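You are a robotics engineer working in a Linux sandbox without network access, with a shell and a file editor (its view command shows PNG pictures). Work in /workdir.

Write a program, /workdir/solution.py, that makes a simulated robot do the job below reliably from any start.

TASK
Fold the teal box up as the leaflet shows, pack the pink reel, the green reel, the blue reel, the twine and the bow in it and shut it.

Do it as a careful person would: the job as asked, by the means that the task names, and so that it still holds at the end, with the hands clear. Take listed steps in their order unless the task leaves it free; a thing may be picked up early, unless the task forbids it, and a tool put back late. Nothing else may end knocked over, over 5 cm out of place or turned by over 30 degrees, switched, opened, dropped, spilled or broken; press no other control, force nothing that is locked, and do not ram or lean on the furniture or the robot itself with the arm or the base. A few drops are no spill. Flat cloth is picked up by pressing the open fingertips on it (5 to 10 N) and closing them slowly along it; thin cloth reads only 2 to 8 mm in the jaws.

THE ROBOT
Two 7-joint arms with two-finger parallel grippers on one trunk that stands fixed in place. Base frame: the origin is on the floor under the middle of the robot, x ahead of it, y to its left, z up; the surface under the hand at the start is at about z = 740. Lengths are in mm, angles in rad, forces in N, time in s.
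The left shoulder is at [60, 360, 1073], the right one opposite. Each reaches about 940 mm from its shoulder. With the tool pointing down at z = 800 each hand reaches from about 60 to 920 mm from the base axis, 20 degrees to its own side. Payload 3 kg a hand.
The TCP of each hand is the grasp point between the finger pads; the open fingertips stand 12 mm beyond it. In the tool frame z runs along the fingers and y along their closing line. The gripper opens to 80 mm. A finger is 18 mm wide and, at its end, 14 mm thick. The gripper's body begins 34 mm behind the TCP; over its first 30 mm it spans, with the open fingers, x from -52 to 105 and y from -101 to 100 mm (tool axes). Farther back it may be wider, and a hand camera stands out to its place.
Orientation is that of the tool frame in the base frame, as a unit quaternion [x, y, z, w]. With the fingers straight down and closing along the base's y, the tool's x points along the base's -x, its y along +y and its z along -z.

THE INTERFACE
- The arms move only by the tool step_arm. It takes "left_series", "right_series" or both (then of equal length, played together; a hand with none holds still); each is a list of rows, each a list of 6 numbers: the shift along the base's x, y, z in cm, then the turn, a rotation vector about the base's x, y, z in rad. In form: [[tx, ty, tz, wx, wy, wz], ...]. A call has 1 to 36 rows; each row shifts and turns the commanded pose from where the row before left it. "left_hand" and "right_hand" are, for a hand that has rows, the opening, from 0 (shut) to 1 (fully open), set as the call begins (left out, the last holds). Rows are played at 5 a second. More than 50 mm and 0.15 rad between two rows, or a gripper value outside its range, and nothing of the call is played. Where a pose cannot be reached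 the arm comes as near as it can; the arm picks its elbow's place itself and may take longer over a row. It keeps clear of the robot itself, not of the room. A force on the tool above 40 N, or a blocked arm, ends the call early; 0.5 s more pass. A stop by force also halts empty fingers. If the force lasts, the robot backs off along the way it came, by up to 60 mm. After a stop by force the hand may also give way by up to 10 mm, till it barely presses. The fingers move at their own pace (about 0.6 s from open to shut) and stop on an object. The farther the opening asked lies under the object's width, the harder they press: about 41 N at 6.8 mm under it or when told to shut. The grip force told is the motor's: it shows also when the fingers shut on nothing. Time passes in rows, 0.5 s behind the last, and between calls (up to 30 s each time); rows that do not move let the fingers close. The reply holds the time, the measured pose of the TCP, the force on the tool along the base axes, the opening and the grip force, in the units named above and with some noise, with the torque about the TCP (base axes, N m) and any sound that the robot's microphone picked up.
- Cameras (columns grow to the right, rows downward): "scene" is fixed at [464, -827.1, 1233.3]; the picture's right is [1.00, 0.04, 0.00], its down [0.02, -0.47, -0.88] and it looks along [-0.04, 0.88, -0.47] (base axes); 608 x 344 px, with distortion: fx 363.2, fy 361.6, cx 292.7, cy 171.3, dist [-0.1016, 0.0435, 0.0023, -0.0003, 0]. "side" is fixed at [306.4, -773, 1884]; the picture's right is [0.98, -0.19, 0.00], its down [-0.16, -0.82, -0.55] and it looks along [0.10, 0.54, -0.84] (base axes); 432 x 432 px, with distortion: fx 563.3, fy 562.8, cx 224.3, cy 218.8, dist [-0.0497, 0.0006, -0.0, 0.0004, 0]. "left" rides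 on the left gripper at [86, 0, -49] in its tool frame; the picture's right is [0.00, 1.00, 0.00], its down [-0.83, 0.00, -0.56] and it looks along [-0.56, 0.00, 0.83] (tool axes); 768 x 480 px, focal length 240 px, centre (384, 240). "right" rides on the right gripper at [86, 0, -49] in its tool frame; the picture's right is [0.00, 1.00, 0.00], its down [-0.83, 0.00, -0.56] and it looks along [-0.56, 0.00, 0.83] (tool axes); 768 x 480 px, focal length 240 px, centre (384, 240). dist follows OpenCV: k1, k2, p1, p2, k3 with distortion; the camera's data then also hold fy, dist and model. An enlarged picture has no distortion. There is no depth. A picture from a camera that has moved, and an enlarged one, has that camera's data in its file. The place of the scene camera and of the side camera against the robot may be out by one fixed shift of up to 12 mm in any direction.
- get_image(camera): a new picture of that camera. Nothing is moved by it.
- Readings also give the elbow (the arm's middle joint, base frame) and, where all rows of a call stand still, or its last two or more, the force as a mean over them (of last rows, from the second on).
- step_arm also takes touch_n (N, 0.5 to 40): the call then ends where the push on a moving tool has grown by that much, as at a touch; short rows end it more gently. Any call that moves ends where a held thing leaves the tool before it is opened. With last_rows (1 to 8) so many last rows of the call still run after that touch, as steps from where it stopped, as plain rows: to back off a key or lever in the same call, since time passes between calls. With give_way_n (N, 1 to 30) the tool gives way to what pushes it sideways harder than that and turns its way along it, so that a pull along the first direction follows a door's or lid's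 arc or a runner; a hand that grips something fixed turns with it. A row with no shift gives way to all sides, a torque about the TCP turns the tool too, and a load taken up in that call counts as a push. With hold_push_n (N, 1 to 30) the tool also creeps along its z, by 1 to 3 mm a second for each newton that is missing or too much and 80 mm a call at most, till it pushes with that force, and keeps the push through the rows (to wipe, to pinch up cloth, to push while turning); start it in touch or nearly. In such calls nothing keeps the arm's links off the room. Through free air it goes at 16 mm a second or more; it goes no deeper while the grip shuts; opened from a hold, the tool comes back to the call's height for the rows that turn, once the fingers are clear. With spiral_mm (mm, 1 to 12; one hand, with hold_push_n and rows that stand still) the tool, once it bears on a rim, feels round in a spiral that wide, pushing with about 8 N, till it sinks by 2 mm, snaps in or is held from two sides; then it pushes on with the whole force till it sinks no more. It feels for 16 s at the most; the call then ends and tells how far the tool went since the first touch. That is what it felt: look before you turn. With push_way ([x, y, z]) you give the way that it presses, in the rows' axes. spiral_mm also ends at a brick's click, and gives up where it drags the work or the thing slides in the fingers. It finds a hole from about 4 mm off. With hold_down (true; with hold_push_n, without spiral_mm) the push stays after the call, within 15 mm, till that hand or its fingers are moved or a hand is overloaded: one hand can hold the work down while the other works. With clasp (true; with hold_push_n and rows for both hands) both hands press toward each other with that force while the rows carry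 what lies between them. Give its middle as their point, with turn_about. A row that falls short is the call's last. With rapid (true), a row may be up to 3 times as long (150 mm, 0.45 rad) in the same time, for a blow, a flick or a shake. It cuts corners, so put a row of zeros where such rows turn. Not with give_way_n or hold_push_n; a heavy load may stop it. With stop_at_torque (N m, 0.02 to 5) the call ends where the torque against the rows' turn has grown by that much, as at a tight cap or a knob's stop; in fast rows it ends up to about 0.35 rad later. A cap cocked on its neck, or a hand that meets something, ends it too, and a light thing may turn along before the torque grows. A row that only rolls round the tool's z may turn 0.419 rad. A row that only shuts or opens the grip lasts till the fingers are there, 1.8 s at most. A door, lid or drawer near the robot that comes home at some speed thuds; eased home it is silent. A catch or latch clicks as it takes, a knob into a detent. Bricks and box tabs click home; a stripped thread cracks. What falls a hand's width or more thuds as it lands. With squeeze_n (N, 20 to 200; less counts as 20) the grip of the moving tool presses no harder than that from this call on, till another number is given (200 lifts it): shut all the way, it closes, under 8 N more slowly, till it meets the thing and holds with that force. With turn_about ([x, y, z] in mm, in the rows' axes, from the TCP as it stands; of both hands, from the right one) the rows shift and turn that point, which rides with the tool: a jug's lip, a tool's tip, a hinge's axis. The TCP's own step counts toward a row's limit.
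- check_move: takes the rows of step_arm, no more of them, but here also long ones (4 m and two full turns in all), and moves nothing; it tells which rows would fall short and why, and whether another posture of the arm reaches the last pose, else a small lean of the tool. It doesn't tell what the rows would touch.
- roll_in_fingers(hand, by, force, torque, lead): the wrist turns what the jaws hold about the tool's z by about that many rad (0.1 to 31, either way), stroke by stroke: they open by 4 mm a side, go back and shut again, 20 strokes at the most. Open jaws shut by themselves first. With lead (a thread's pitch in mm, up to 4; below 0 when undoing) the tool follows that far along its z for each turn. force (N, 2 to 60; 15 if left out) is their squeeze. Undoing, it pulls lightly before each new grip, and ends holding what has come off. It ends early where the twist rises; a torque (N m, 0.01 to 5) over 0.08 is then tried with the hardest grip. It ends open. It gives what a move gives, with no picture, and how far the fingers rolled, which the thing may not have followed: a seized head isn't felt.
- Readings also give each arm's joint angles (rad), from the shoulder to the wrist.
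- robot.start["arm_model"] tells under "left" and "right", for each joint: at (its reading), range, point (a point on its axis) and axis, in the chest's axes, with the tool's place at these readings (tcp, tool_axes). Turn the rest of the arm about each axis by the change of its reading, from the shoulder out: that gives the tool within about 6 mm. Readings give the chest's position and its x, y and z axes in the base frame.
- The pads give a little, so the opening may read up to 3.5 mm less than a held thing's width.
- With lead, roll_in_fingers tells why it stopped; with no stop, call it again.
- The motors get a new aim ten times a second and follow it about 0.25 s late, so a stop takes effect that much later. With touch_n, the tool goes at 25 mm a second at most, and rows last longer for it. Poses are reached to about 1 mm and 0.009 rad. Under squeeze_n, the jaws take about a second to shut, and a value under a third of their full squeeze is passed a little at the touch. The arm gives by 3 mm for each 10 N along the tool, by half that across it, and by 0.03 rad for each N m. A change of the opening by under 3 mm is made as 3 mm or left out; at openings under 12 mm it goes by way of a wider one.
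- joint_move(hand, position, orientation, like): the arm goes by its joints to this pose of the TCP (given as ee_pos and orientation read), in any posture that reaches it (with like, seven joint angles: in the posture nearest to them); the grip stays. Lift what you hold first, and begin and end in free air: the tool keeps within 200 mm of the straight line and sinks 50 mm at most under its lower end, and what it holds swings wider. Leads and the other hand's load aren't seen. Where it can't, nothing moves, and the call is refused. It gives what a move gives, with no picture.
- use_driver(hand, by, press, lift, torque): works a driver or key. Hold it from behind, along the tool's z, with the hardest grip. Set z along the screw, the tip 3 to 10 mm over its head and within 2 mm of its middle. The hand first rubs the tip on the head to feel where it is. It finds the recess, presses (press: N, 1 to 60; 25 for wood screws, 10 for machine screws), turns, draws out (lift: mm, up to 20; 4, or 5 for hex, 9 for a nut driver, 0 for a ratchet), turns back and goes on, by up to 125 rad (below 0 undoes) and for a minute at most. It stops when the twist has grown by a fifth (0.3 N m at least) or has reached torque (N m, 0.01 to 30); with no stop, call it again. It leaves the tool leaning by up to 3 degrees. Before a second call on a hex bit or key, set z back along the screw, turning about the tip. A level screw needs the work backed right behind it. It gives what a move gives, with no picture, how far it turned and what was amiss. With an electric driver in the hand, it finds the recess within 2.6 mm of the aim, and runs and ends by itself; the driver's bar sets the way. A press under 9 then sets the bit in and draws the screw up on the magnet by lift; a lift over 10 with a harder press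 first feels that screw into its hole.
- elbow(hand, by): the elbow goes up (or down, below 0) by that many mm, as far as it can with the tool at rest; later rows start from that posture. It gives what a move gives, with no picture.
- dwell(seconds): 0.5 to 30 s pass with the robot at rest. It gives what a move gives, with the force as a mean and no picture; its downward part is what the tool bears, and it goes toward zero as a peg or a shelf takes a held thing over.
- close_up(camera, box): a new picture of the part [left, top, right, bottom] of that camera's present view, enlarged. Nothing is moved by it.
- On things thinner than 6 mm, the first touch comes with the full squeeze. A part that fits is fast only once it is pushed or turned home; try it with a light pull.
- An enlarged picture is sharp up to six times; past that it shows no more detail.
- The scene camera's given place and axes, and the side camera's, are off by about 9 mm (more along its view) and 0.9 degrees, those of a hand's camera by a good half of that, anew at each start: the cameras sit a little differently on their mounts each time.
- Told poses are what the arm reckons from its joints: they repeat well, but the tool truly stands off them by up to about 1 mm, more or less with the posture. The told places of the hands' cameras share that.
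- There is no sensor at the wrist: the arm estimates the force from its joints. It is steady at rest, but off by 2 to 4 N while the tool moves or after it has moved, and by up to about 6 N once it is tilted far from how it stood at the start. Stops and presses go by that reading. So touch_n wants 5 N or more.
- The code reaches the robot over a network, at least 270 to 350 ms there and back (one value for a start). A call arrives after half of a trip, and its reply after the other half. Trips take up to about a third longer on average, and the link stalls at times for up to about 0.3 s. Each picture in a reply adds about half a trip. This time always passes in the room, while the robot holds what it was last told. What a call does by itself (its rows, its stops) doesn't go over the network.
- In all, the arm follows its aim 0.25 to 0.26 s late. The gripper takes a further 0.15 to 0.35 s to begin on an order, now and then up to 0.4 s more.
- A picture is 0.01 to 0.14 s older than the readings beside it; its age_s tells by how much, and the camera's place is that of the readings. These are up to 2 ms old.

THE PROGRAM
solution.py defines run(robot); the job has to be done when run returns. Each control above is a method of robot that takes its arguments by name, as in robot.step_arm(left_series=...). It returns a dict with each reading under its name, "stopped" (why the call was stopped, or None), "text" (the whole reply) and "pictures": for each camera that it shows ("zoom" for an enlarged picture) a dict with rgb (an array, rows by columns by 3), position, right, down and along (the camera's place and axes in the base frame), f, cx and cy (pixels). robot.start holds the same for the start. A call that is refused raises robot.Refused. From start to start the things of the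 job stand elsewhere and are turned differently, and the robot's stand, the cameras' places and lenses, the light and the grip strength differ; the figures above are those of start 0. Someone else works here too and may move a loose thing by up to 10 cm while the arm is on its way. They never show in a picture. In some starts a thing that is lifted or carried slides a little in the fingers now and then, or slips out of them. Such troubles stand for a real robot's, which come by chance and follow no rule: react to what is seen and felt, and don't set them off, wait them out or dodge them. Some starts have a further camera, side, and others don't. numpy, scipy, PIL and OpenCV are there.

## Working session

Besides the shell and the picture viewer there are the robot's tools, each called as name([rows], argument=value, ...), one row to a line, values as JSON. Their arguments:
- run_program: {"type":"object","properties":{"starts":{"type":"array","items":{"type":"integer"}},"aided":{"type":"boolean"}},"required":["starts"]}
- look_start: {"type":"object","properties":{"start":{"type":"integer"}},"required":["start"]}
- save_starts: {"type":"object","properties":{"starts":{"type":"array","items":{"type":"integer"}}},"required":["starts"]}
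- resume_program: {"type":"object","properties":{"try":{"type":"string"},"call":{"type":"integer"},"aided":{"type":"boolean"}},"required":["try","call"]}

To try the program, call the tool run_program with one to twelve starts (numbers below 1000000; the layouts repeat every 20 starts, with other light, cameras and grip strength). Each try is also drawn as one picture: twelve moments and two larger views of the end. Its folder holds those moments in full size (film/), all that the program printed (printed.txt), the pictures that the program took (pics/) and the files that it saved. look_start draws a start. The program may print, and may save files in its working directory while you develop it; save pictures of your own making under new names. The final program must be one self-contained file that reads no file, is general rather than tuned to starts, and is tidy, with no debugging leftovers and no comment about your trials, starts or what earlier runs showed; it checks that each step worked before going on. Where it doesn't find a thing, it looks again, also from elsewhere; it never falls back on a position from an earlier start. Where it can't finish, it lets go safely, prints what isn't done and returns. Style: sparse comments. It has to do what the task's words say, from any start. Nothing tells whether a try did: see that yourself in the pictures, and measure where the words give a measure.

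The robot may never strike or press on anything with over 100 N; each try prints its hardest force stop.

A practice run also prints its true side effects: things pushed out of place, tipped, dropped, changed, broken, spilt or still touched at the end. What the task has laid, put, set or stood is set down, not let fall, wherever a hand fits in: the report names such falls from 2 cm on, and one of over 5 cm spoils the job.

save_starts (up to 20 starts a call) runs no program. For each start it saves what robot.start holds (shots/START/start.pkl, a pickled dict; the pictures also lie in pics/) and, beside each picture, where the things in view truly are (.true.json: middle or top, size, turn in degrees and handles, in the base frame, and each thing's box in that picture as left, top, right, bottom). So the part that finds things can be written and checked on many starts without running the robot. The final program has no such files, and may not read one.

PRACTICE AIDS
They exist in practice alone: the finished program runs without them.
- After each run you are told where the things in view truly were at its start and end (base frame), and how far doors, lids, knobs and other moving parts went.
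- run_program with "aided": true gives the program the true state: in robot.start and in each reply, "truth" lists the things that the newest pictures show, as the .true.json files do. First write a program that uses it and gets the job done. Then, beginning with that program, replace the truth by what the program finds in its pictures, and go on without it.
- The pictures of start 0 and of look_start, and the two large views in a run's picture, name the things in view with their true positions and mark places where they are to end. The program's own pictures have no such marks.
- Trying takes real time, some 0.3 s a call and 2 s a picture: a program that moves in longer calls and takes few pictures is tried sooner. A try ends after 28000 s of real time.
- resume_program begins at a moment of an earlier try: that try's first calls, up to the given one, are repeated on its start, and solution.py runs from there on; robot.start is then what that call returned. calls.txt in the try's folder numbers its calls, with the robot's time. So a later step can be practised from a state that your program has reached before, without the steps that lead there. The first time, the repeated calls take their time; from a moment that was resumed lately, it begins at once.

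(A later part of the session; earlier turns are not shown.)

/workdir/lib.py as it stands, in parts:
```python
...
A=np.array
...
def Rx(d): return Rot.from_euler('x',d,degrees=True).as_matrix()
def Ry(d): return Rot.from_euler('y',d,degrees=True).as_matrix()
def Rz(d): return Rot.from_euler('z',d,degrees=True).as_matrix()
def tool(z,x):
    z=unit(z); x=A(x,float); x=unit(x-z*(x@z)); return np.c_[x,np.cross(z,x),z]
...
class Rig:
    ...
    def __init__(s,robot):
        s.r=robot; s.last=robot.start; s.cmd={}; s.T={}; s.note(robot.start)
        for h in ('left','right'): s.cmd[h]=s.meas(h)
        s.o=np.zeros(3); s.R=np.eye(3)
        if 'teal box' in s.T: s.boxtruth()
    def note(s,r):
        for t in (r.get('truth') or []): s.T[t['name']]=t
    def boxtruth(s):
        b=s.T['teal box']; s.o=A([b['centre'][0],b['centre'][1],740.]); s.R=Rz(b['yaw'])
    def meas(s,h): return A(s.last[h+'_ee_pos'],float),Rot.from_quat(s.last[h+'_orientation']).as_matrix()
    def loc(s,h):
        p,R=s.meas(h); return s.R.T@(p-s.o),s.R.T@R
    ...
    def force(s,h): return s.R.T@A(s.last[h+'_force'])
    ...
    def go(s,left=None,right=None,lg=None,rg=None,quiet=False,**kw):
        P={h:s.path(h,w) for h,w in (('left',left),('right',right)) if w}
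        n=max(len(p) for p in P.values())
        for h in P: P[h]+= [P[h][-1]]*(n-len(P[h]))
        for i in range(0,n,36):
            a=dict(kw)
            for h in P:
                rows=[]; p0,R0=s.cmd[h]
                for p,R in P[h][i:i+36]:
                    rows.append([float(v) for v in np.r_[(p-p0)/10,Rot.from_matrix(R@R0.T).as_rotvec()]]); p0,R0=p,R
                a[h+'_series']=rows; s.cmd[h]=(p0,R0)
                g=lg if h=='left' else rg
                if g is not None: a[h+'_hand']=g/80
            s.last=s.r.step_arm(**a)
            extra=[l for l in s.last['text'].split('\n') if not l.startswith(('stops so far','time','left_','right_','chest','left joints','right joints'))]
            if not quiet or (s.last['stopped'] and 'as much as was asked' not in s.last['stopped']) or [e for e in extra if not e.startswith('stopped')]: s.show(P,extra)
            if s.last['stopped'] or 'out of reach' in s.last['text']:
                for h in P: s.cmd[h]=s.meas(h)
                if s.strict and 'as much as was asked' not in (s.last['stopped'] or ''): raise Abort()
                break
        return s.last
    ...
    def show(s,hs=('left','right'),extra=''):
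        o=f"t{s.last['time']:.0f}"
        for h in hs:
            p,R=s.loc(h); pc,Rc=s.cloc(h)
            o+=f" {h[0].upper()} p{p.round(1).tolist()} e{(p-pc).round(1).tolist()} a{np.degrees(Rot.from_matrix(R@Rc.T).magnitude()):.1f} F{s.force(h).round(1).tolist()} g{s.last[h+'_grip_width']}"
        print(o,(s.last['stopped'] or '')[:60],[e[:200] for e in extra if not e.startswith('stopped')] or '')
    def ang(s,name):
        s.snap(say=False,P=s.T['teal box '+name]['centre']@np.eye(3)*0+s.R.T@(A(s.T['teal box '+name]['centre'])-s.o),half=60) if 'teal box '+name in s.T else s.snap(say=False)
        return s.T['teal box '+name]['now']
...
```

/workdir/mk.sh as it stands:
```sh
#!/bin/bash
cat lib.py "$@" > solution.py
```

run_program(starts=[0], aided=true)

```text
start 0: the program ran to its end; ended at 23 s after 8 calls; force stops 1, the hardest at 64 N; side effects: rb box is still touched; picture: runs/015_start0/film.png
truly, at the start (base frame, mm): teal box middle [425.0, -58.0, 741.0], turned -162.0 degrees; pink reel middle [356.0, 350.0, 757.0], turned -168.0 degrees; teal box inside top [425.0, -59.0, 743.0], turned -162.0 degrees; green reel middle [443.0, 326.0, 757.0], turned -168.0 degrees; blue reel middle [373.0, 268.0, 757.0], turned -168.0 degrees; twine middle [460.0, 243.0, 757.0], turned -168.0 degrees; bow middle [391.0, 186.0, 757.0], turned -168.0 degrees; teal box left side middle [529.0, -23.0, 741.0], turned to 0.0 degrees (shut 90.0, open 0.0); box leaflet middle [735.0, 32.0, 873.0], turned -72.0 degrees; teal box left front ear middle [495.0, 79.0, 741.0], turned to -0.0 degrees (shut 90.0, open 0.0); teal box left back ear middle [562.0, -123.0, 741.0], turned to 0.0 degrees (shut 90.0, open 0.0); teal box front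 wall middle [392.0, 42.0, 741.0], turned to -0.0 degrees (shut 90.0, open 0.0); teal box wall top middle [383.0, 68.0, 741.0], turned to -0.0 degrees (shut 90.0, open 0.0); teal box back wall middle [458.0, -158.0, 741.0], turned to -0.0 degrees (shut 90.0, open 0.0); teal box inner wall middle [375.0, 93.0, 741.0], turned to 0.0 degrees (shut 90.0, open 0.0); gift wrap work board middle [412.0, 276.0, 744.0], turned -168.0 degrees
truly, at the end (base frame, mm): teal box middle [427.0, -59.0, 742.0], turned -162.0 degrees; pink reel middle [356.0, 350.0, 757.0], turned -168.0 degrees; teal box inside top [427.0, -60.0, 743.0], turned -162.0 degrees; green reel middle [443.0, 326.0, 757.0], turned -168.0 degrees; blue reel middle [373.0, 268.0, 757.0], turned -168.0 degrees; twine middle [460.0, 243.0, 757.0], turned -168.0 degrees; bow middle [391.0, 186.0, 757.0], turned -168.0 degrees; teal box left side middle [531.0, -24.0, 742.0], turned to 0.3 degrees (shut 90.0, open 0.0); teal box right side middle [323.0, -93.0, 747.0], turned to 13.4 degrees (shut 90.0, open 0.0); teal box left back ear middle [564.0, -123.0, 742.0], turned to 0.0 degrees (shut 90.0, open 0.0); teal box left front ear middle [498.0, 78.0, 742.0], turned to 0.0 degrees (shut 90.0, open 0.0); teal box back wall middle [460.0, -158.0, 742.0], turned to -0.0 degrees (shut 90.0, open 0.0); teal box front wall middle [394.0, 41.0, 742.0], turned to 0.0 degrees (shut 90.0, open 0.0); teal box right front ear middle [289.0, 9.0, 747.0], turned to 0.0 degrees (shut 90.0, open 0.0); teal box right back ear middle [356.0, -192.0, 747.0], turned to 0.0 degrees (shut 90.0, open 0.0); teal box wall top middle [385.0, 67.0, 742.0], turned to -0.0 degrees (shut 90.0, open 0.0)
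truly, parts that move: teal box left side turns from 90 (shut) to 0 (open) degrees: 0 at the start, 0 to 0.3 on the way, 0.3 at the end; teal box left front ear turns from 90 (shut) to 0 (open) degrees: -0 at the start, -0 to -0 on the way, 0 at the end; teal box left back ear turns from 90 (shut) to 0 (open) degrees: 0 at the start, 0 to 0 on the way, 0 at the end; teal box front wall turns from 90 (shut) to 0 (open) degrees: -0 at the start, -0 to -0 on the way, 0 at the end; teal box wall top turns from 90 (shut) to 0 (open) degrees: -0 at the start, -0 to -0 on the way, -0 at the end; teal box back wall turns from 90 (shut) to 0 (open) degrees: -0 at the start, -0 to -0 on the way, -0 at the end; teal box inner wall turns from 90 (shut) to 0 (open) degrees: 0 at the start, 0 to 0 on the way, 0 at the end; teal box right side turns from 90 (shut) to 0 (open) degrees: 0 at the start, 0 to 34.5 on the way, 13.4 at the end
t8 L p[-59.3, 1.2, 15.8] e[0.7, 1.2, 7.8] a0.3 F[1.6, 0.8, 1.0] g80.0 stopped in row 5 (left hand): the force on the tool changed  
edge 133.416438612908 12.600000000000023
t21 R p[135.9, 0.5, 39.3] e[7.5, 0.5, -6.2] a0.5 F[7.8, 0.4, -1.3] g0.0  
34.5
t23 R p[175.0, -0.1, 13.1] e[-1.4, -0.1, 0.8] a0.2 F[-1.2, -0.0, 1.5] g10.0 stopped in row 4 (right hand): the force on the tool passed  
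ABORT
```

```bash
cd /workdir; ls runs/015_start0/film; cat runs/015_start0/calls.txt; python3 -c "
import cv2,glob,numpy as np
fs=sorted(glob.glob('runs/015_start0/film/*'))
print(cv2.imread(fs[0]).shape, cv2.imread('runs/015_start0/film.png').shape)
ims=[cv2.imread(f) for f in fs[-2:]]
cv2.imwrite('pics/m.png',np.hstack(ims))
"
```

```text
00_0s.png
01_0s.png
02_6s.png
03_6s.png
04_6s.png
05_12s.png
06_12s.png
07_21s.png
08_21s.png
09_21s.png
10_23s.png
11_23s.png
1 5.9 s step_arm
2 7.6 s step_arm
3 9.6 s step_arm
4 12.3 s step_arm
5 15.2 s step_arm
6 20.8 s step_arm
7 21.1 s close_up
8 23.1 s step_arm
(400, 640, 3) (1000, 1280, 3)
```

View /workdir/pics/m.png

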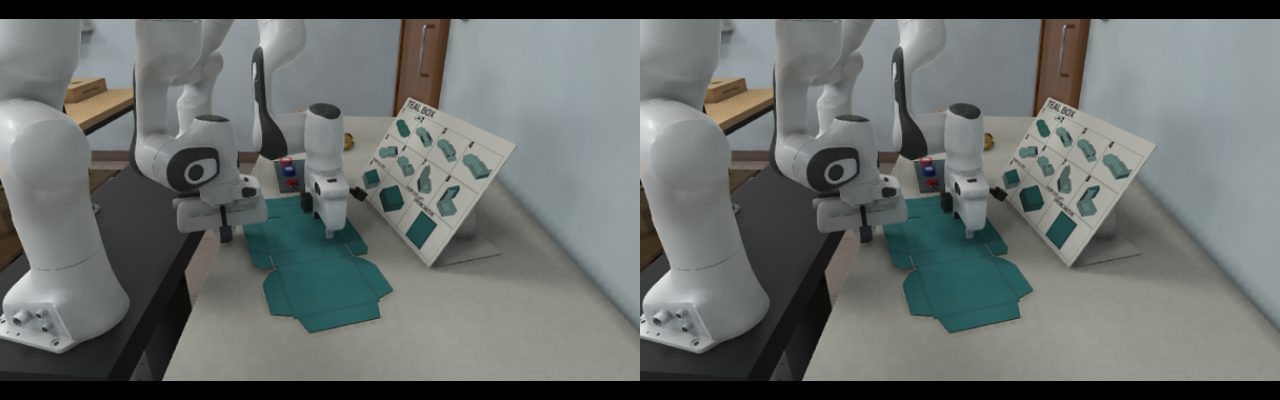

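```bash
cd /workdir; python3 - <<'E'
s=open('lib.py').read()
s=s.replace("        if 'teal box' in s.T: s.boxtruth()\n","""        if robot.start['time']>0.5 and not s.T: s.note(robot.get_image(camera='side'))
        if 'teal box' in s.T: s.boxtruth()
""")
open('lib.py','w').write(s)
E
cat > e2.py <<'E'
def main(robot):
    g=Rig(robot)
    R=tool([0,0,-1],[0,1,0]); off=13; zt=12; Y=0
    z0=12.6
    x=g.loc('right')[0][0]; print('edge',x-off,z0)
    def arc(a,dep,d):
        t=np.radians(a); return [x-47*(1-np.cos(t))-dep,Y,z0-0.3+47*np.sin(t)-d]
    g.go(right=[(arc(0,-1,0),R,2),(arc(0,2,0),R,2),(arc(0,2,0),R,2)])
    for a in range(5,56,5):
        g.go(right=[(arc(a,2+a/20,0),R,2),(arc(a,2+a/20,0),R,2)])
        print(a,g.ang('right side'),g.force('left').round(1),g.last['right_torque'],g.last['right_joint angles'] if a%25==0 else '')
E
./mk.sh e2.py
```

```text
(no output)
```

resume_program(try="015_start0", call=5, aided=true)

```text
start 0: the program ran to its end; ended at 40 s after 23 calls; force stops 0; side effects: rb box is still touched; picture: runs/016_start0/film.png
truly, at the start (base frame, mm): teal box middle [425.0, -58.0, 741.0], turned -162.0 degrees; pink reel middle [356.0, 350.0, 757.0], turned -168.0 degrees; teal box inside top [425.0, -59.0, 743.0], turned -162.0 degrees; green reel middle [443.0, 326.0, 757.0], turned -168.0 degrees; blue reel middle [373.0, 268.0, 757.0], turned -168.0 degrees; twine middle [460.0, 243.0, 757.0], turned -168.0 degrees; bow middle [391.0, 186.0, 757.0], turned -168.0 degrees; teal box left side middle [529.0, -23.0, 741.0], turned to 0.0 degrees (shut 90.0, open 0.0); box leaflet middle [735.0, 32.0, 873.0], turned -72.0 degrees; teal box left front ear middle [495.0, 79.0, 741.0], turned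 to -0.0 degrees (shut 90.0, open 0.0); teal box left back ear middle [562.0, -123.0, 741.0], turned to 0.0 degrees (shut 90.0, open 0.0); teal box front wall middle [392.0, 42.0, 741.0], turned to -0.0 degrees (shut 90.0, open 0.0); teal box wall top middle [383.0, 68.0, 741.0], turned to -0.0 degrees (shut 90.0, open 0.0); teal box back wall middle [458.0, -158.0, 741.0], turned to -0.0 degrees (shut 90.0, open 0.0); teal box inner wall middle [375.0, 93.0, 741.0], turned to 0.0 degrees (shut 90.0, open 0.0); gift wrap work board middle [412.0, 276.0, 744.0], turned -168.0 degrees
truly, at the end (base frame, mm): teal box middle [427.0, -59.0, 741.0], turned -162.0 degrees; pink reel middle [356.0, 350.0, 757.0], turned -168.0 degrees; teal box inside top [428.0, -60.0, 743.0], turned -162.0 degrees; green reel middle [443.0, 326.0, 757.0], turned -168.0 degrees; blue reel middle [373.0, 268.0, 757.0], turned -168.0 degrees; twine middle [460.0, 243.0, 757.0], turned -168.0 degrees; bow middle [391.0, 186.0, 757.0], turned -168.0 degrees; teal box right side middle [323.0, -93.0, 742.0], turned to 0.1 degrees (shut 90.0, open 0.0); teal box left side middle [532.0, -24.0, 742.0], turned to 0.2 degrees (shut 90.0, open 0.0); teal box right front ear middle [289.0, 9.0, 742.0], turned to 0.0 degrees (shut 90.0, open 0.0); teal box left back ear middle [565.0, -124.0, 742.0], turned to 0.0 degrees (shut 90.0, open 0.0); teal box right back ear middle [356.0, -193.0, 742.0], turned to 0.0 degrees (shut 90.0, open 0.0); teal box back wall middle [460.0, -159.0, 742.0], turned to 0.0 degrees (shut 90.0, open 0.0); teal box left front ear middle [498.0, 78.0, 742.0], turned to 0.0 degrees (shut 90.0, open 0.0); teal box front wall middle [394.0, 41.0, 742.0], turned to 0.0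 degrees (shut 90.0, open 0.0); teal box wall top middle [386.0, 67.0, 742.0], turned to -0.0 degrees (shut 90.0, open 0.0)
truly, parts that move: teal box left side turns from 90 (shut) to 0 (open) degrees: 0 at the start, 0 to 0.2 on the way, 0.2 at the end; teal box left front ear turns from 90 (shut) to 0 (open) degrees: -0 at the start, -0 to -0 on the way, 0 at the end; teal box left back ear turns from 90 (shut) to 0 (open) degrees: 0 at the start, 0 to 0 on the way, 0 at the end; teal box front wall turns from 90 (shut) to 0 (open) degrees: -0 at the start, -0 to -0 on the way, 0 at the end; teal box wall top turns from 90 (shut) to 0 (open) degrees: -0 at the start, -0 to -0 on the way, -0 at the end; teal box back wall turns from 90 (shut) to 0 (open) degrees: -0 at the start, -0 to -0 on the way, 0 at the end; teal box inner wall turns from 90 (shut) to 0 (open) degrees: 0 at the start, 0 to 0 on the way, 0 at the end; teal box right side turns from 90 (shut) to 0 (open) degrees: 0 at the start, 0 to 15 on the way, 0.1 at the end
edge 133.3213329612785 12.6
t17 R p[146.1, -0.1, 12.4] e[1.8, -0.1, 0.1] a0.0 F[5.6, 1.9, 3.0] g0.0  
t19 R p[146.0, -0.1, 14.9] e[2.1, -0.1, -1.5] a0.1 F[3.7, 0.2, -2.4] g0.0  
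5 3.0 [ 3.5 -5.  24.3] [-0.17, -0.07, -0.04] 
t21 R p[145.1, 0.3, 18.3] e[2.0, 0.3, -2.2] a0.3 F[3.7, -0.9, -3.7] g0.0  
10 7.0 [ 3.  -4.1 23.8] [-0.19, -0.04, -0.13] 
t23 R p[144.3, 0.7, 21.9] e[2.3, 0.7, -2.6] a0.2 F[3.0, -0.9, -5.5] g0.0  
15 11.6 [ 2.5 -3.3 23.5] [-0.18, 0.07, -0.09] 
t25 R p[142.9, 0.8, 25.6] e[2.4, 0.8, -2.8] a0.4 F[4.3, 0.3, -6.0] g0.0  
20 15.0 [ 2.1 -4.7 25.3] [-0.16, 0.08, -0.22] 
t27 R p[138.7, -0.2, 31.7] e[0.1, -0.2, -0.5] a0.2 F[-0.3, -0.6, -1.7] g0.0  
25 0.1 [ 2.1 -4.5 25.2] [-0.26, -0.26, 0.03] [0.824, 0.255, 0.005, 2.838, -0.037, 0.047, -1.018]
t29 R p[136.6, -0.1, 35.7] e[0.1, -0.1, -0.1] a0.2 F[-0.8, -0.4, -0.9] g0.0  
30 0.1 [ 1.8 -3.8 25.5] [-0.22, -0.16, 0.05] 
t31 R p[134.2, 0.4, 38.3] e[0.1, 0.4, -1.0] a0.2 F[-0.3, -0.4, -0.8] g0.0  
35 0.1 [ 1.9 -4.  25.4] [-0.09, -0.2, 0.02] 
t33 R p[132.9, -0.4, 39.5] e[1.6, -0.4, -3.0] a0.2 F[-0.4, -0.1, -0.5] g0.0  
40 0.1 [ 1.8 -3.8 25.2] [0.03, -0.16, 0.02] 
t35 R p[132.9, -0.4, 39.5] e[4.6, -0.4, -6.0] a0.2 F[-0.5, 0.1, -0.6] g0.0  
45 0.1 [ 1.8 -3.7 25. ] [0.05, -0.15, 0.01] 
t37 R p[132.9, -0.4, 39.5] e[7.9, -0.4, -8.8] a0.2 F[-0.4, 0.0, -0.5] g0.0  
50 0.1 [ 1.9 -3.7 25. ] [0.04, -0.16, 0.02] [0.81, 0.229, 0.012, 2.831, -0.038, 0.08, -1.025]
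t40 R p[132.9, -0.4, 39.5] e[11.4, -0.4, -11.3] a0.2 F[-0.5, 0.1, -0.6] g0.0  
55 0.1 [ 1.9 -3.5 25.2] [0.04, -0.15, 0.02]
```

```bash
cd /workdir
python3 - <<'E'
s=open('lib.py').read()
s=s.replace("""            if s.last['stopped'] or 'out of reach'""","""            if not s.last['stopped'] and 'hold_push_n' not in kw:
                for h in P:
                    if np.linalg.norm(s.meas(h)[0]-s.cmd[h][0])>2.5+0.35*np.linalg.norm(s.force(h)): print('STALL?',end=' '); s.show([h])
            if s.last['stopped'] or 'out of reach'""")
open('lib.py','w').write(s)
E
cat > e2.py <<'E'
def main(robot):
    g=Rig(robot)
    HL=Rz(25)@Rx(45)@tool([0,0,-1],[0,1,0])
    R=Rx(-15)@tool([0,0,-1],[0,1,0]); off=13; zt=14; Y=45
    g.go(left=[([-20,-200,200],tool([0,0,-1],[0,-1,0])),([-20,-200,200],tool([0,0,-1],[-1,0,0])),([-20,-45,120],HL),([-20,-45,26],HL)],right=[([160,Y,150],R),([154,Y,20],R)],lg=80,rg=0,quiet=True)
    g.go(left=[([-20,-45,8],HL,8)],touch_n=6)
    g.go(left=[(g.loc('left')[0],HL,6)],hold_push_n=22,hold_down=True,push_way=[0,0,-1],quiet=True)
    g.go(right=[([141+off,Y,zt-6],R,12)],touch_n=6,quiet=True)
    z0=g.loc('right')[0][2]
    g.go(right=[([136+off,Y,z0+0.5],R,2),([122+off,Y,z0+0.5],R,20)],touch_n=5,quiet=True)
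    x=g.loc('right')[0][0]; print('edge',x-off,z0)
    c=A([-13,0,-z0+1.5])
    def arc(a,dep,tilt):
        t=np.radians(a); return (A([x-47*(1-np.cos(t))-dep,Y,z0-0.3+47*np.sin(t)])+c-Ry(tilt)@c,Ry(tilt)@R,2)
    g.go(right=[arc(0,-1,0),arc(0,2.5,0)]+[arc(a,2.5+min(a,20)/8,min(20,max(0,a-3)*1.2)) for a in range(5,46,5)])
    print(g.ang('right side'))
    g.go(right=[arc(35,-8,20),arc(25,-30,20)],quiet=True)
    print(g.ang('right side'))
    R=Ry(45)@tool([0,0,-1],[-1,0,0]); off=-R@A([9,0,12.]); Y=20
    g.go(right=[([200,Y,100],None),(off+[180,Y,90],R),(off+[150,Y,40],R),(off+[145,Y,15],R,3)])
    def at(a,back=0,r=36):
        t=np.radians(a); b=1.5+back
        return off+[86.5+r*np.cos(t)+b*np.sin(t),Y,max(1.5+r*np.sin(t)-b*np.cos(t),15)]
    last=25
    for top in (60,75,90,105,120,135,150):
        g.go(right=[(at(a),R,1) for a in range(last,top+1,5)]+[(at(top),R,2)])
        a1=g.ang('right side')
        last=max(top-80,25)
        g.go(right=[(at(a,(top-a)/6),R,1) for a in range(top,last-1,-5)],quiet=True)
        print(top,a1,g.ang('right side'))
    robot.dwell(seconds=30); print(g.ang('right side'))
E
./mk.sh e2.py
```

```text
(no output)
```

run_program(starts=[2], aided=true)

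```text
start 2: the program ran to its end; ended at 69 s after 28 calls; force stops 0; side effects: rb box is still touched; picture: runs/017_start2/film.png
truly, at the start (base frame, mm): teal box middle [528.0, -179.0, 741.0], turned 178.0 degrees; pink reel middle [709.0, 117.0, 757.0], turned 62.0 degrees; teal box inside top [528.0, -181.0, 743.0], turned 178.0 degrees; green reel middle [635.0, 66.0, 757.0], turned 62.0 degrees; blue reel middle [635.0, 157.0, 757.0], turned 62.0 degrees; twine middle [561.0, 106.0, 757.0], turned 62.0 degrees; bow middle [561.0, 196.0, 757.0], turned 62.0 degrees; teal box back wall middle [524.0, -284.0, 741.0], turned to -0.0 degrees (shut 90.0, open 0.0); teal box left back ear middle [634.0, -288.0, 741.0], turned to 0.0 degrees (shut 90.0, open 0.0); teal box left side middle [638.0, -183.0, 741.0], turned to 0.0 degrees (shut 90.0, open 0.0); yellow t-shirt middle [601.0, 409.0, 770.0], its own corners (two of the hem, then the upper outer ends) [[571.0, 397.0, 751.0], [596.0, 392.0, 741.0], [661.0, 324.0, 741.0], [578.0, 510.0, 742.0]], the middle of its top edge [647.0, 427.0, 742.0], 22% lying open; teal box lid middle [521.0, -384.0, 741.0], turned to 0.0 degrees (shut 90.0, open 0.0); gift wrap work board middle [617.0, 121.0, 744.0], turned 62.0 degrees; teal box left lid wing middle [621.0, -391.0, 741.0], turned to 0.0 degrees (shut 90.0, open 0.0); teal box right back ear middle [415.0, -279.0, 741.0], turned to 0.0 degrees (shut 90.0, open 0.0); teal box right side middle [418.0, -175.0, 741.0], turned to 0.0 degrees (shut 90.0, open 0.0)
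truly, at the end (base frame, mm): teal box middle [532.0, -180.0, 741.0], turned 179.0 degrees; pink reel middle [709.0, 117.0, 757.0], turned 62.0 degrees; teal box inside top [531.0, -181.0, 743.0], turned 179.0 degrees; green reel middle [635.0, 66.0, 757.0], turned 62.0 degrees; blue reel middle [635.0, 157.0, 757.0], turned 62.0 degrees; twine middle [561.0, 106.0, 757.0], turned 62.0 degrees; bow middle [561.0, 196.0, 757.0], turned 62.0 degrees; teal box right side middle [421.0, -177.0, 741.0], turned to 0.0 degrees (shut 90.0, open 0.0); teal box front wall middle [534.0, -75.0, 742.0], turned to 0.0 degrees (shut 90.0, open 0.0); teal box wall top middle [534.0, -48.0, 742.0], turned to -0.0 degrees (shut 90.0, open 0.0); teal box right back ear middle [419.0, -282.0, 742.0], turned to 0.0 degrees (shut 90.0, open 0.0); teal box left side middle [642.0, -182.0, 742.0], turned to 0.0 degrees (shut 90.0, open 0.0); teal box left front ear middle [644.0, -75.0, 742.0], turned to 0.0 degrees (shut 90.0, open 0.0); teal box inner wall middle [535.0, -21.0, 742.0], turned to -0.0 degrees (shut 90.0, open 0.0); teal box right front ear middle [424.0, -70.0, 742.0], turned to 0.0 degrees (shut 90.0, open 0.0); teal box back wall middle [529.0, -285.0, 741.0], turned to 0.0 degrees (shut 90.0, open 0.0)
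truly, parts that move: teal box back wall turns from 90 (shut) to 0 (open) degrees: -0 at the start, -0 to -0 on the way, 0 at the end; teal box left back ear turns from 90 (shut) to 0 (open) degrees: 0 at the start, 0 to 0 on the way, 0 at the end; teal box left side turns from 90 (shut) to 0 (open) degrees: 0 at the start, 0 to 0 on the way, 0 at the end; teal box lid turns from 90 (shut) to 0 (open) degrees: 0 at the start, 0 to 0 on the way, 0 at the end; teal box left lid wing turns from 90 (shut) to 0 (open) degrees: 0 at the start, 0 to 0 on the way, 0 at the end; teal box right back ear turns from 90 (shut) to 0 (open) degrees: 0 at the start, 0 to 0 on the way, 0 at the end; teal box right side turns from 90 (shut) to 0 (open) degrees: 0 at the start, 0 to 0 on the way, 0 at the end; teal box front wall turns from 90 (shut) to 0 (open) degrees: -0 at the start, -0 to -0 on the way, 0 at the end
t12 L p[-18.8, -43.7, 17.6] e[1.2, 1.3, 9.6] a0.2 F[2.7, -3.4, 4.4] g79.9 stopped in row 7 (left hand): the force on the tool changed  
edge 133.81018982916163 14.200000000000045
t24 R p[132.2, 44.7, 41.4] e[0.6, -0.3, -0.5] a0.4 F[0.6, -0.6, 0.5] g0.0  
-0.0
-0.0
t32 R p[159.6, 19.3, 16.6] e[-0.2, -0.7, -0.5] a0.6 F[0.3, 0.5, 0.6] g0.0  
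t34 R p[120.9, 19.7, 33.6] e[0.2, -0.3, -0.4] a0.4 F[0.7, 0.7, -0.9] g0.0  
60 0.0 0.0
t42 R p[112.2, 19.5, 38.0] e[0.1, -0.5, -0.0] a0.4 F[1.0, 0.5, -0.4] g0.0  
75 0.0 0.0
t50 R p[103.1, 19.6, 39.4] e[0.2, -0.4, -0.2] a0.4 F[0.9, 0.9, 0.6] g0.0  
90 0.0 0.0
t59 R p[93.7, 20.4, 38.8] e[0.3, 0.4, 0.0] a0.4 F[0.6, 1.3, 1.5] g0.0  
105 0.0 0.0
t69 R p[93.5, 20.9, 38.5] e[8.9, 0.9, 3.0] a0.4 F[0.8, 0.1, 0.7] g0.0  ["right hand out of reach, approached as far as the arm can: row 19 (row 19: the arm would meet the robot's body; short by 3.0 mm and 0.0 rad)"]
STALL? t69 R p[93.5, 20.9, 38.5] e[8.9, 0.9, 3.0] a0.4 F[0.8, 0.1, 0.7] g0.0  
ABORT
```

```bash
cd /workdir
cat > e2.py <<'E'
def main(robot):
    g=Rig(robot)
    HL=Rz(25)@Rx(45)@tool([0,0,-1],[0,1,0])
    R=tool([0,0,-1],[0,1,0]); off=13; zt=14; Y=45
    g.go(left=[([-20,-200,200],tool([0,0,-1],[0,-1,0])),([-20,-200,200],tool([0,0,-1],[-1,0,0])),([0,-25,120],HL),([0,-25,26],HL)],right=[([160,Y,150],R),([154,Y,20],R)],lg=80,rg=0,quiet=True)
    g.go(left=[([0,-25,8],HL,8)],touch_n=6,quiet=True)
    g.go(left=[(g.loc('left')[0],HL,6)],hold_push_n=25,hold_down=True,push_way=[0,0,-1],quiet=True)
    for lean,dep,grow,ts in ((0,2,0.2,0),(0,2,0.2,1.5),(15,2,0.2,0),(15,2,0.2,1.5),(15,4,0.2,0),(0,4,0.2,0),(0,6,0,0),(0,8,0,0)):
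        R=Rx(-lean)@tool([0,0,-1],[0,1,0])
        g.go(right=[([141+off,Y,19],R,3),([141+off,Y,19],R,1)],quiet=True)
        g.go(right=[([141+off,Y,8],R,12)],touch_n=6,quiet=True)
        z0=g.loc('right')[0][2]
        g.go(right=[([136+off,Y,z0+0.5],R,2),([122+off,Y,z0+0.5],R,20)],touch_n=5,quiet=True)
        x=g.loc('right')[0][0]
        c=A([-13,0,-z0+1.5])
        def arc(a,dep,tilt):
            t=np.radians(a); return (A([x-47*(1-np.cos(t))-dep,Y,z0-0.3+47*np.sin(t)])+c-Ry(tilt)@c,Ry(tilt)@R,2)
        o=f'lean {lean} dep {dep} ts {ts} edge {x-off:.1f} z0 {z0:.1f}: '
        g.go(right=[arc(0,-1,0),arc(0,dep,0),arc(0,dep,0)],quiet=True)
        for a in (0,6,12,17):
            w=arc(a,dep+grow*a,max(0,a-3)*ts)
            g.go(right=[w,w],quiet=True)
            p,Rm=g.loc('right'); q=p+Rm@R.T@c
            o+=f"| {q[0]-x+13:.1f},{q[2]-1.5:.1f} F{g.force('right')[0]:.1f},{g.force('right')[2]:.1f} a{g.ang('right side')} "
        g.go(right=[arc(12,-8,0)],quiet=True)
        print(o,'rest',g.ang('right side'))
E
./mk.sh e2.py
```

```text
(no output)
```

run_program(starts=[2], aided=true)

```text
start 2: the program ran to its end; ended at 80 s after 48 calls; force stops 1, the hardest at 40 N; side effects: rb box is still touched; picture: runs/018_start2/film.png
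truly, at the start (base frame, mm): teal box middle [528.0, -179.0, 741.0], turned 178.0 degrees; pink reel middle [709.0, 117.0, 757.0], turned 62.0 degrees; teal box inside top [528.0, -181.0, 743.0], turned 178.0 degrees; green reel middle [635.0, 66.0, 757.0], turned 62.0 degrees; blue reel middle [635.0, 157.0, 757.0], turned 62.0 degrees; twine middle [561.0, 106.0, 757.0], turned 62.0 degrees; bow middle [561.0, 196.0, 757.0], turned 62.0 degrees; teal box back wall middle [524.0, -284.0, 741.0], turned to -0.0 degrees (shut 90.0, open 0.0); teal box left back ear middle [634.0, -288.0, 741.0], turned to 0.0 degrees (shut 90.0, open 0.0); teal box left side middle [638.0, -183.0, 741.0], turned to 0.0 degrees (shut 90.0, open 0.0); yellow t-shirt middle [601.0, 409.0, 770.0], its own corners (two of the hem, then the upper outer ends) [[571.0, 397.0, 751.0], [596.0, 392.0, 741.0], [661.0, 324.0, 741.0], [578.0, 510.0, 742.0]], the middle of its top edge [647.0, 427.0, 742.0], 22% lying open; teal box lid middle [521.0, -384.0, 741.0], turned to 0.0 degrees (shut 90.0, open 0.0); gift wrap work board middle [617.0, 121.0, 744.0], turned 62.0 degrees; teal box left lid wing middle [621.0, -391.0, 741.0], turned to 0.0 degrees (shut 90.0, open 0.0); teal box right back ear middle [415.0, -279.0, 741.0], turned to 0.0 degrees (shut 90.0, open 0.0); teal box right side middle [418.0, -175.0, 741.0], turned to 0.0 degrees (shut 90.0, open 0.0)
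truly, at the end (base frame, mm): teal box middle [537.0, -179.0, 741.0], turned -180.0 degrees; pink reel middle [709.0, 117.0, 757.0], turned 62.0 degrees; teal box inside top [537.0, -181.0, 743.0], turned -180.0 degrees; green reel middle [635.0, 66.0, 757.0], turned 62.0 degrees; blue reel middle [635.0, 157.0, 757.0], turned 62.0 degrees; twine middle [561.0, 106.0, 757.0], turned 62.0 degrees; bow middle [561.0, 196.0, 757.0], turned 62.0 degrees; teal box right side middle [427.0, -180.0, 742.0], turned to 0.0 degrees (shut 90.0, open 0.0); teal box front wall middle [537.0, -74.0, 742.0], turned to 0.0 degrees (shut 90.0, open 0.0); teal box right back ear middle [428.0, -285.0, 742.0], turned to 0.0 degrees (shut 90.0, open 0.0); teal box wall top middle [537.0, -47.0, 742.0], turned to -0.0 degrees (shut 90.0, open 0.0); teal box left side middle [648.0, -179.0, 742.0], turned to 0.0 degrees (shut 90.0, open 0.0); teal box back wall middle [538.0, -285.0, 742.0], turned to 0.0 degrees (shut 90.0, open 0.0); teal box right front ear middle [427.0, -73.0, 742.0], turned to 0.0 degrees (shut 90.0, open 0.0); teal box inner wall middle [537.0, -21.0, 742.0], turned to -0.0 degrees (shut 90.0, open 0.0); teal box left front ear middle [647.0, -72.0, 742.0], turned to 0.0 degrees (shut 90.0, open 0.0)
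truly, parts that move: teal box back wall turns from 90 (shut) to 0 (open) degrees: -0 at the start, -0 to 0.1 on the way, 0 at the end; teal box left back ear turns from 90 (shut) to 0 (open) degrees: 0 at the start, 0 to 0 on the way, 0 at the end; teal box left side turns from 90 (shut) to 0 (open) degrees: 0 at the start, 0 to 0 on the way, 0 at the end; teal box lid turns from 90 (shut) to 0 (open) degrees: 0 at the start, 0 to 0 on the way, 0 at the end; teal box left lid wing turns from 90 (shut) to 0 (open) degrees: 0 at the start, 0 to 0 on the way, 0 at the end; teal box right back ear turns from 90 (shut) to 0 (open) degrees: 0 at the start, 0 to 0 on the way, 0 at the end; teal box right side turns from 90 (shut) to 0 (open) degrees: 0 at the start, 0 to 13 on the way, 0 at the end; teal box front wall turns from 90 (shut) to 0 (open) degrees: -0 at the start, -0 to 0.1 on the way, 0 at the end
lean 0 dep 2 ts 0 edge 134.0 z0 12.3: | -0.5,-0.2 F6.0,5.5 a-0.0 | -1.1,2.8 F5.6,-0.1 a3.7 | -3.0,7.0 F5.9,-1.4 a8.6 | -5.0,11.5 F5.3,-2.7 a13.0  rest 0.0
lean 0 dep 2 ts 1.5 edge 130.9 z0 12.1: | -0.5,-0.0 F6.2,5.0 a-0.0 | -1.8,3.4 F4.6,-0.4 a4.1 | -3.6,8.0 F6.6,-2.2 a8.7 | -5.6,12.4 F4.7,-2.2 a12.8  rest 0.0
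lean 15 dep 2 ts 0 edge 126.4 z0 14.3: | -0.4,-0.1 F6.1,4.9 a0.0 | -1.1,3.1 F5.5,-0.4 a4.2 | -3.3,7.8 F5.4,-2.2 a9.6 | -8.0,13.3 F0.3,0.3 a0.0  rest 0.0
t80 R p[153.4, 45.9, 14.1] e[-0.6, 0.9, 6.1] a0.4 F[1.2, -0.3, 0.9] g9.9 stopped in row 7 (right hand): the force on the tool passed  
ABORT
```

```bash
cd /workdir
sed -i "s/(s.last\['stopped'\] or '')\[:60\]/(s.last['stopped'] or '')[:(36 if 'was asked' in (s.last['stopped'] or '') else 300)]/" lib.py
cat > e2.py <<'E'
def main(robot):
    g=Rig(robot); g.strict=False
    R=tool([0,0,-1],[0,1,0]); off=13; Y=0
    V=tool([0,0,-1],[-1,0,0])
    g.go(left=[([-20,-200,200],tool([0,0,-1],[0,-1,0])),([-20,-200,200],V),([-100,0,120],V)],right=[([160,Y,150],R),([154,Y,20],R)],lg=80,rg=0,quiet=True)
    for name,HL,op in (('vert',V,80),('lean45',Rz(25)@Rx(45)@tool([0,0,-1],[0,1,0]),80),('vert shut',V,0)):
        g.go(left=[([-90,0,60],HL),([-90,0,23],HL,3)],right=[([150,Y,13.2],R,5)],lg=op,quiet=True)
        g.go(left=[([-90,0,8],HL,16)],touch_n=6,quiet=True)
        g.go(left=[(g.loc('left')[0],HL,6)],hold_push_n=25,hold_down=True,push_way=[0,0,-1],quiet=True)
        g.go(right=[([122+off,Y,13.2],R,20)],touch_n=5,quiet=True)
        x=g.loc('right')[0][0]; l0=g.loc('left')[0]; print(name,x-off,l0,g.force('left').round(1))
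        for d in (2,2,2,4,4,6,-3):
            g.go(right=[([x-d,Y,13.2],R,2),([x-d,Y,13.2],R,6)],quiet=True)
            print(f"  d{d} R {g.loc('right')[0][0]-x:.1f} F {g.force('right').round(1)} L {(g.loc('left')[0]-l0).round(1)} F {g.force('left').round(1)}")
        g.go(left=[([-90,0,60],HL)],quiet=True)
E
./mk.sh e2.py
```

```text
(no output)
```

run_program(starts=[2], aided=true)

```text
start 2: the program ran to its end; ended at 98 s after 37 calls; force stops 1, the hardest at 41 N; side effects: none; picture: runs/019_start2/film.png
truly, at the start (base frame, mm): teal box middle [528.0, -179.0, 741.0], turned 178.0 degrees; pink reel middle [709.0, 117.0, 757.0], turned 62.0 degrees; teal box inside top [528.0, -181.0, 743.0], turned 178.0 degrees; green reel middle [635.0, 66.0, 757.0], turned 62.0 degrees; blue reel middle [635.0, 157.0, 757.0], turned 62.0 degrees; twine middle [561.0, 106.0, 757.0], turned 62.0 degrees; bow middle [561.0, 196.0, 757.0], turned 62.0 degrees; teal box back wall middle [524.0, -284.0, 741.0], turned to -0.0 degrees (shut 90.0, open 0.0); teal box left back ear middle [634.0, -288.0, 741.0], turned to 0.0 degrees (shut 90.0, open 0.0); teal box left side middle [638.0, -183.0, 741.0], turned to 0.0 degrees (shut 90.0, open 0.0); yellow t-shirt middle [601.0, 409.0, 770.0], its own corners (two of the hem, then the upper outer ends) [[571.0, 397.0, 751.0], [596.0, 392.0, 741.0], [661.0, 324.0, 741.0], [578.0, 510.0, 742.0]], the middle of its top edge [647.0, 427.0, 742.0], 22% lying open; teal box lid middle [521.0, -384.0, 741.0], turned to 0.0 degrees (shut 90.0, open 0.0); gift wrap work board middle [617.0, 121.0, 744.0], turned 62.0 degrees; teal box left lid wing middle [621.0, -391.0, 741.0], turned to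 0.0 degrees (shut 90.0, open 0.0); teal box right back ear middle [415.0, -279.0, 741.0], turned to 0.0 degrees (shut 90.0, open 0.0); teal box right side middle [418.0, -175.0, 741.0], turned to 0.0 degrees (shut 90.0, open 0.0)
truly, at the end (base frame, mm): teal box middle [539.0, -185.0, 742.0], turned 178.0 degrees; pink reel middle [709.0, 117.0, 757.0], turned 62.0 degrees; teal box inside top [539.0, -186.0, 743.0], turned 178.0 degrees; green reel middle [635.0, 66.0, 757.0], turned 62.0 degrees; blue reel middle [635.0, 157.0, 757.0], turned 62.0 degrees; twine middle [561.0, 106.0, 757.0], turned 62.0 degrees; bow middle [561.0, 196.0, 757.0], turned 62.0 degrees; teal box right side middle [429.0, -181.0, 742.0], turned to 0.0 degrees (shut 90.0, open 0.0); teal box left side middle [649.0, -189.0, 742.0], turned to 0.0 degrees (shut 90.0, open 0.0); teal box right front ear middle [433.0, -73.0, 742.0], turned to 0.0 degrees (shut 90.0, open 0.0); teal box left front ear middle [653.0, -81.0, 742.0], turned to 0.1 degrees (shut 90.0, open 0.0); teal box right back ear middle [425.0, -285.0, 742.0], turned to 0.0 degrees (shut 90.0, open 0.0); teal box left back ear middle [645.0, -293.0, 742.0], turned to 0.1 degrees (shut 90.0, open 0.0); teal box front wall middle [543.0, -79.0, 742.0], turned to 0.0 degrees (shut 90.0, open 0.0); teal box back wall middle [535.0, -290.0, 742.0], turned to -0.0 degrees (shut 90.0, open 0.0); teal box wall top middle [544.0, -53.0, 742.0], turned to -0.0 degrees (shut 90.0, open 0.0)
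truly, parts that move: teal box back wall turns from 90 (shut) to 0 (open) degrees: -0 at the start, -0 to -0 on the way, -0 at the end; teal box left back ear turns from 90 (shut) to 0 (open) degrees: 0 at the start, 0 to 0.1 on the way, 0.1 at the end; teal box left side turns from 90 (shut) to 0 (open) degrees: 0 at the start, 0 to 0 on the way, 0 at the end; teal box lid turns from 90 (shut) to 0 (open) degrees: 0 at the start, 0 to 0 on the way, 0 at the end; teal box left lid wing turns from 90 (shut) to 0 (open) degrees: 0 at the start, 0 to 0 on the way, 0 at the end; teal box right back ear turns from 90 (shut) to 0 (open) degrees: 0 at the start, 0 to 0 on the way, 0 at the end; teal box right side turns from 90 (shut) to 0 (open) degrees: 0 at the start, 0 to 0.5 on the way, 0 at the end; teal box right front ear turns from 90 (shut) to 0 (open) degrees: -0 at the start, -0 to -0 on the way, 0 at the end
vert 131.87581938686685 [-91.83608607   2.2963657   14.8       ] [ 5.7 -4.2 23.9]
  d2 R -0.6 F [4.  2.  1.2] L [-0.3  0.1  0.3] F [ 4.1 -3.6 23.2]
  d2 R -0.7 F [3.8 2.  1. ] L [-0.4  0.1  0.3] F [ 3.9 -3.4 23. ]
  d2 R -0.8 F [3.1 2.2 1. ] L [-0.5  0.2  0.3] F [ 4.5 -4.1 24.8]
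  d4 R -1.5 F [6.3 1.8 1.7] L [-1.   0.3  0.3] F [ 3.  -3.2 23.8]
  d4 R -1.6 F [5.9 2.  1.5] L [-1.2  0.4  0.3] F [ 2.6 -3.1 24.1]
  d6 R -2.5 F [8.7 2.1 2.5] L [-1.9  0.4  0.3] F [ 1.  -2.1 23.4]
  d-3 R 2.8 F [-0.6  1.3  1.1] L [-1.9  0.5  0.3] F [ 1.4 -2.3 23.9]
STALL? t36 L p[-89.5, -0.1, 43.2] e[0.5, -0.1, -16.8] a0.2 F[-0.4, -0.4, -1.7] g79.9  
lean45 129.00201563620317 [-90.57748793   0.63928069  17.2       ] [ 6.2 -7.2 25.6]
  d2 R -0.5 F [ 4.4 -0.2  0.2] L [-0.3  0.1  0. ] F [ 5.6 -6.9 25.2]
  d2 R -0.6 F [4.2 0.  0.2] L [-0.3  0.2  0. ] F [ 5.3 -6.7 25.3]
  d2 R -0.6 F [4.  0.3 0.3] L [-0.4  0.2  0. ] F [ 5.3 -6.7 25.3]
  d4 R -1.3 F [7.7 0.8 1.7] L [-0.8  0.3  0. ] F [ 3.8 -5.7 24.7]
  d4 R -1.4 F [7.9 0.5 1.7] L [-0.9  0.8  0.1] F [ 3.3 -4.8 24.1]
  d6 R -3.3 F [8.9 1.1 1.7] L [-0.8  0.8  0.1] F [ 3.2 -5.  24.5]
  d-3 R 2.3 F [-0.7  1.1 -0.3] L [-1.   0.8  0.1] F [ 3.2 -4.9 24.8]
STALL? t66 L p[-88.5, -0.8, 47.0] e[1.5, -0.8, -13.0] a0.5 F[2.0, -3.8, 0.9] g79.9  
t70 L p[-89.6, -0.7, 15.2] e[0.4, -0.7, -7.8] a0.5 F[1.0, -1.3, 0.5] g0.0 R p[149.0, 0.4, 12.8] e[-1.0, 0.4, -0.4] a0.1 F[-0.4, 0.4, -0.5] g0.0 stopped in row 14 (left hand): the force on the tool passed its limit at 41 N (the readings are from after the stop); the commanded pose is now the measured one 
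vert shut 124.2804491015217 [-91.49787938   1.20750564  14.8       ] [ 4.1 -5.1 23.7]
  d2 R -0.7 F [4.7 0.6 2.1] L [-0.1  0.1  0. ] F [ 3.  -4.6 23.3]
  d2 R -0.9 F [4.1 0.6 1.7] L [-0.3  0.2  0. ] F [ 4.4 -5.8 25.3]
  d2 R -1.1 F [3.6 0.4 1.8] L [-0.5  0.1  0. ] F [ 3.8 -5.5 25.1]
  d4 R -1.6 F [6.6 0.  2.7] L [-0.8  0.2  0. ] F [ 2.4 -4.4 24.5]
  d4 R -1.7 F [6.3 0.2 2.6] L [-0.9  0.2  0. ] F [ 1.7 -3.9 24.4]
  d6 R -2.7 F [ 9.6 -0.6  3.6] L [-1.6  0.4  0.1] F [ 0.9 -3.1 24.9]
  d-3 R 2.5 F [-0.8 -1.2  0.6] L [-1.7  0.4  0.1] F [ 1.3 -3.1 25.1]
STALL? t98 L p[-88.9, 0.4, 44.2] e[1.1, 0.4, -15.8] a0.5 F[0.5, -2.6, 1.1] g0.0
```

```bash
cd /workdir
cat > e2.py <<'E'
def main(robot):
    g=Rig(robot); g.strict=False
    HL=Rz(25)@Rx(20)@tool([0,0,-1],[0,1,0])
    R=tool([0,0,-1],[0,1,0]); off=13; zt=14; Y=45
    g.go(left=[([-20,-200,200],tool([0,0,-1],[0,-1,0])),([-20,-200,200],tool([0,0,-1],[-1,0,0])),([-30,-40,120],HL),([-30,-40,24],HL)],right=[([160,Y,150],R),([154,Y,20],R)],lg=80,rg=0,quiet=True)
    g.go(left=[([-30,-40,8],HL,16)],touch_n=6)
    p=g.loc('left')[0]
    g.go(left=[(p+[5,-2,-15],HL,6),(p+[5,-2,-15],HL,3)])
    g.go(right=[([141+off,Y,16],R,3),([141+off,Y,16],R,1)],quiet=True)
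    g.go(right=[([141+off,Y,10],R,12)],touch_n=6,quiet=True)
    z0=g.loc('right')[0][2]
    for dep,grow,dz in ((3,0.1,-0.3),(5,0.1,-0.3),(7,0.1,-0.3),(9,0.1,-0.3),(5,0.1,-2),(5,0.1,1),(3,0.4,-0.3)):
        g.go(right=[([137+off,Y,z0+4],R,2),([137+off,Y,z0+0.5],R,3)],quiet=True)
        g.go(right=[([122+off,Y,z0+0.5],R,20)],touch_n=5,quiet=True)
        x=g.loc('right')[0][0]
        def arc(a,dep):
            t=np.radians(a); return (A([x-47*(1-np.cos(t))-dep,Y,z0+dz+47*np.sin(t)]),R,2)
        o=f'dep {dep} dz {dz} edge {x-off:.1f} z0 {z0:.1f}: '
        g.go(right=[arc(0,-1),arc(0,dep),arc(0,dep)],quiet=True)
        for a in (0,9,17):
            w=arc(a,dep+grow*a)
            g.go(right=[w,w],quiet=True)
            q=g.loc('right')[0]
            o+=f"| {q[0]-x:.1f},{q[2]-z0:.1f} F{g.force('right')[0]:.1f},{g.force('right')[2]:.1f} a{g.ang('right side')} "
        g.go(right=[arc(12,-8)],quiet=True)
        print(o,'rest',g.ang('right side'),g.force('left').round(1))
E
./mk.sh e2.py
```

```text
(no output)
```

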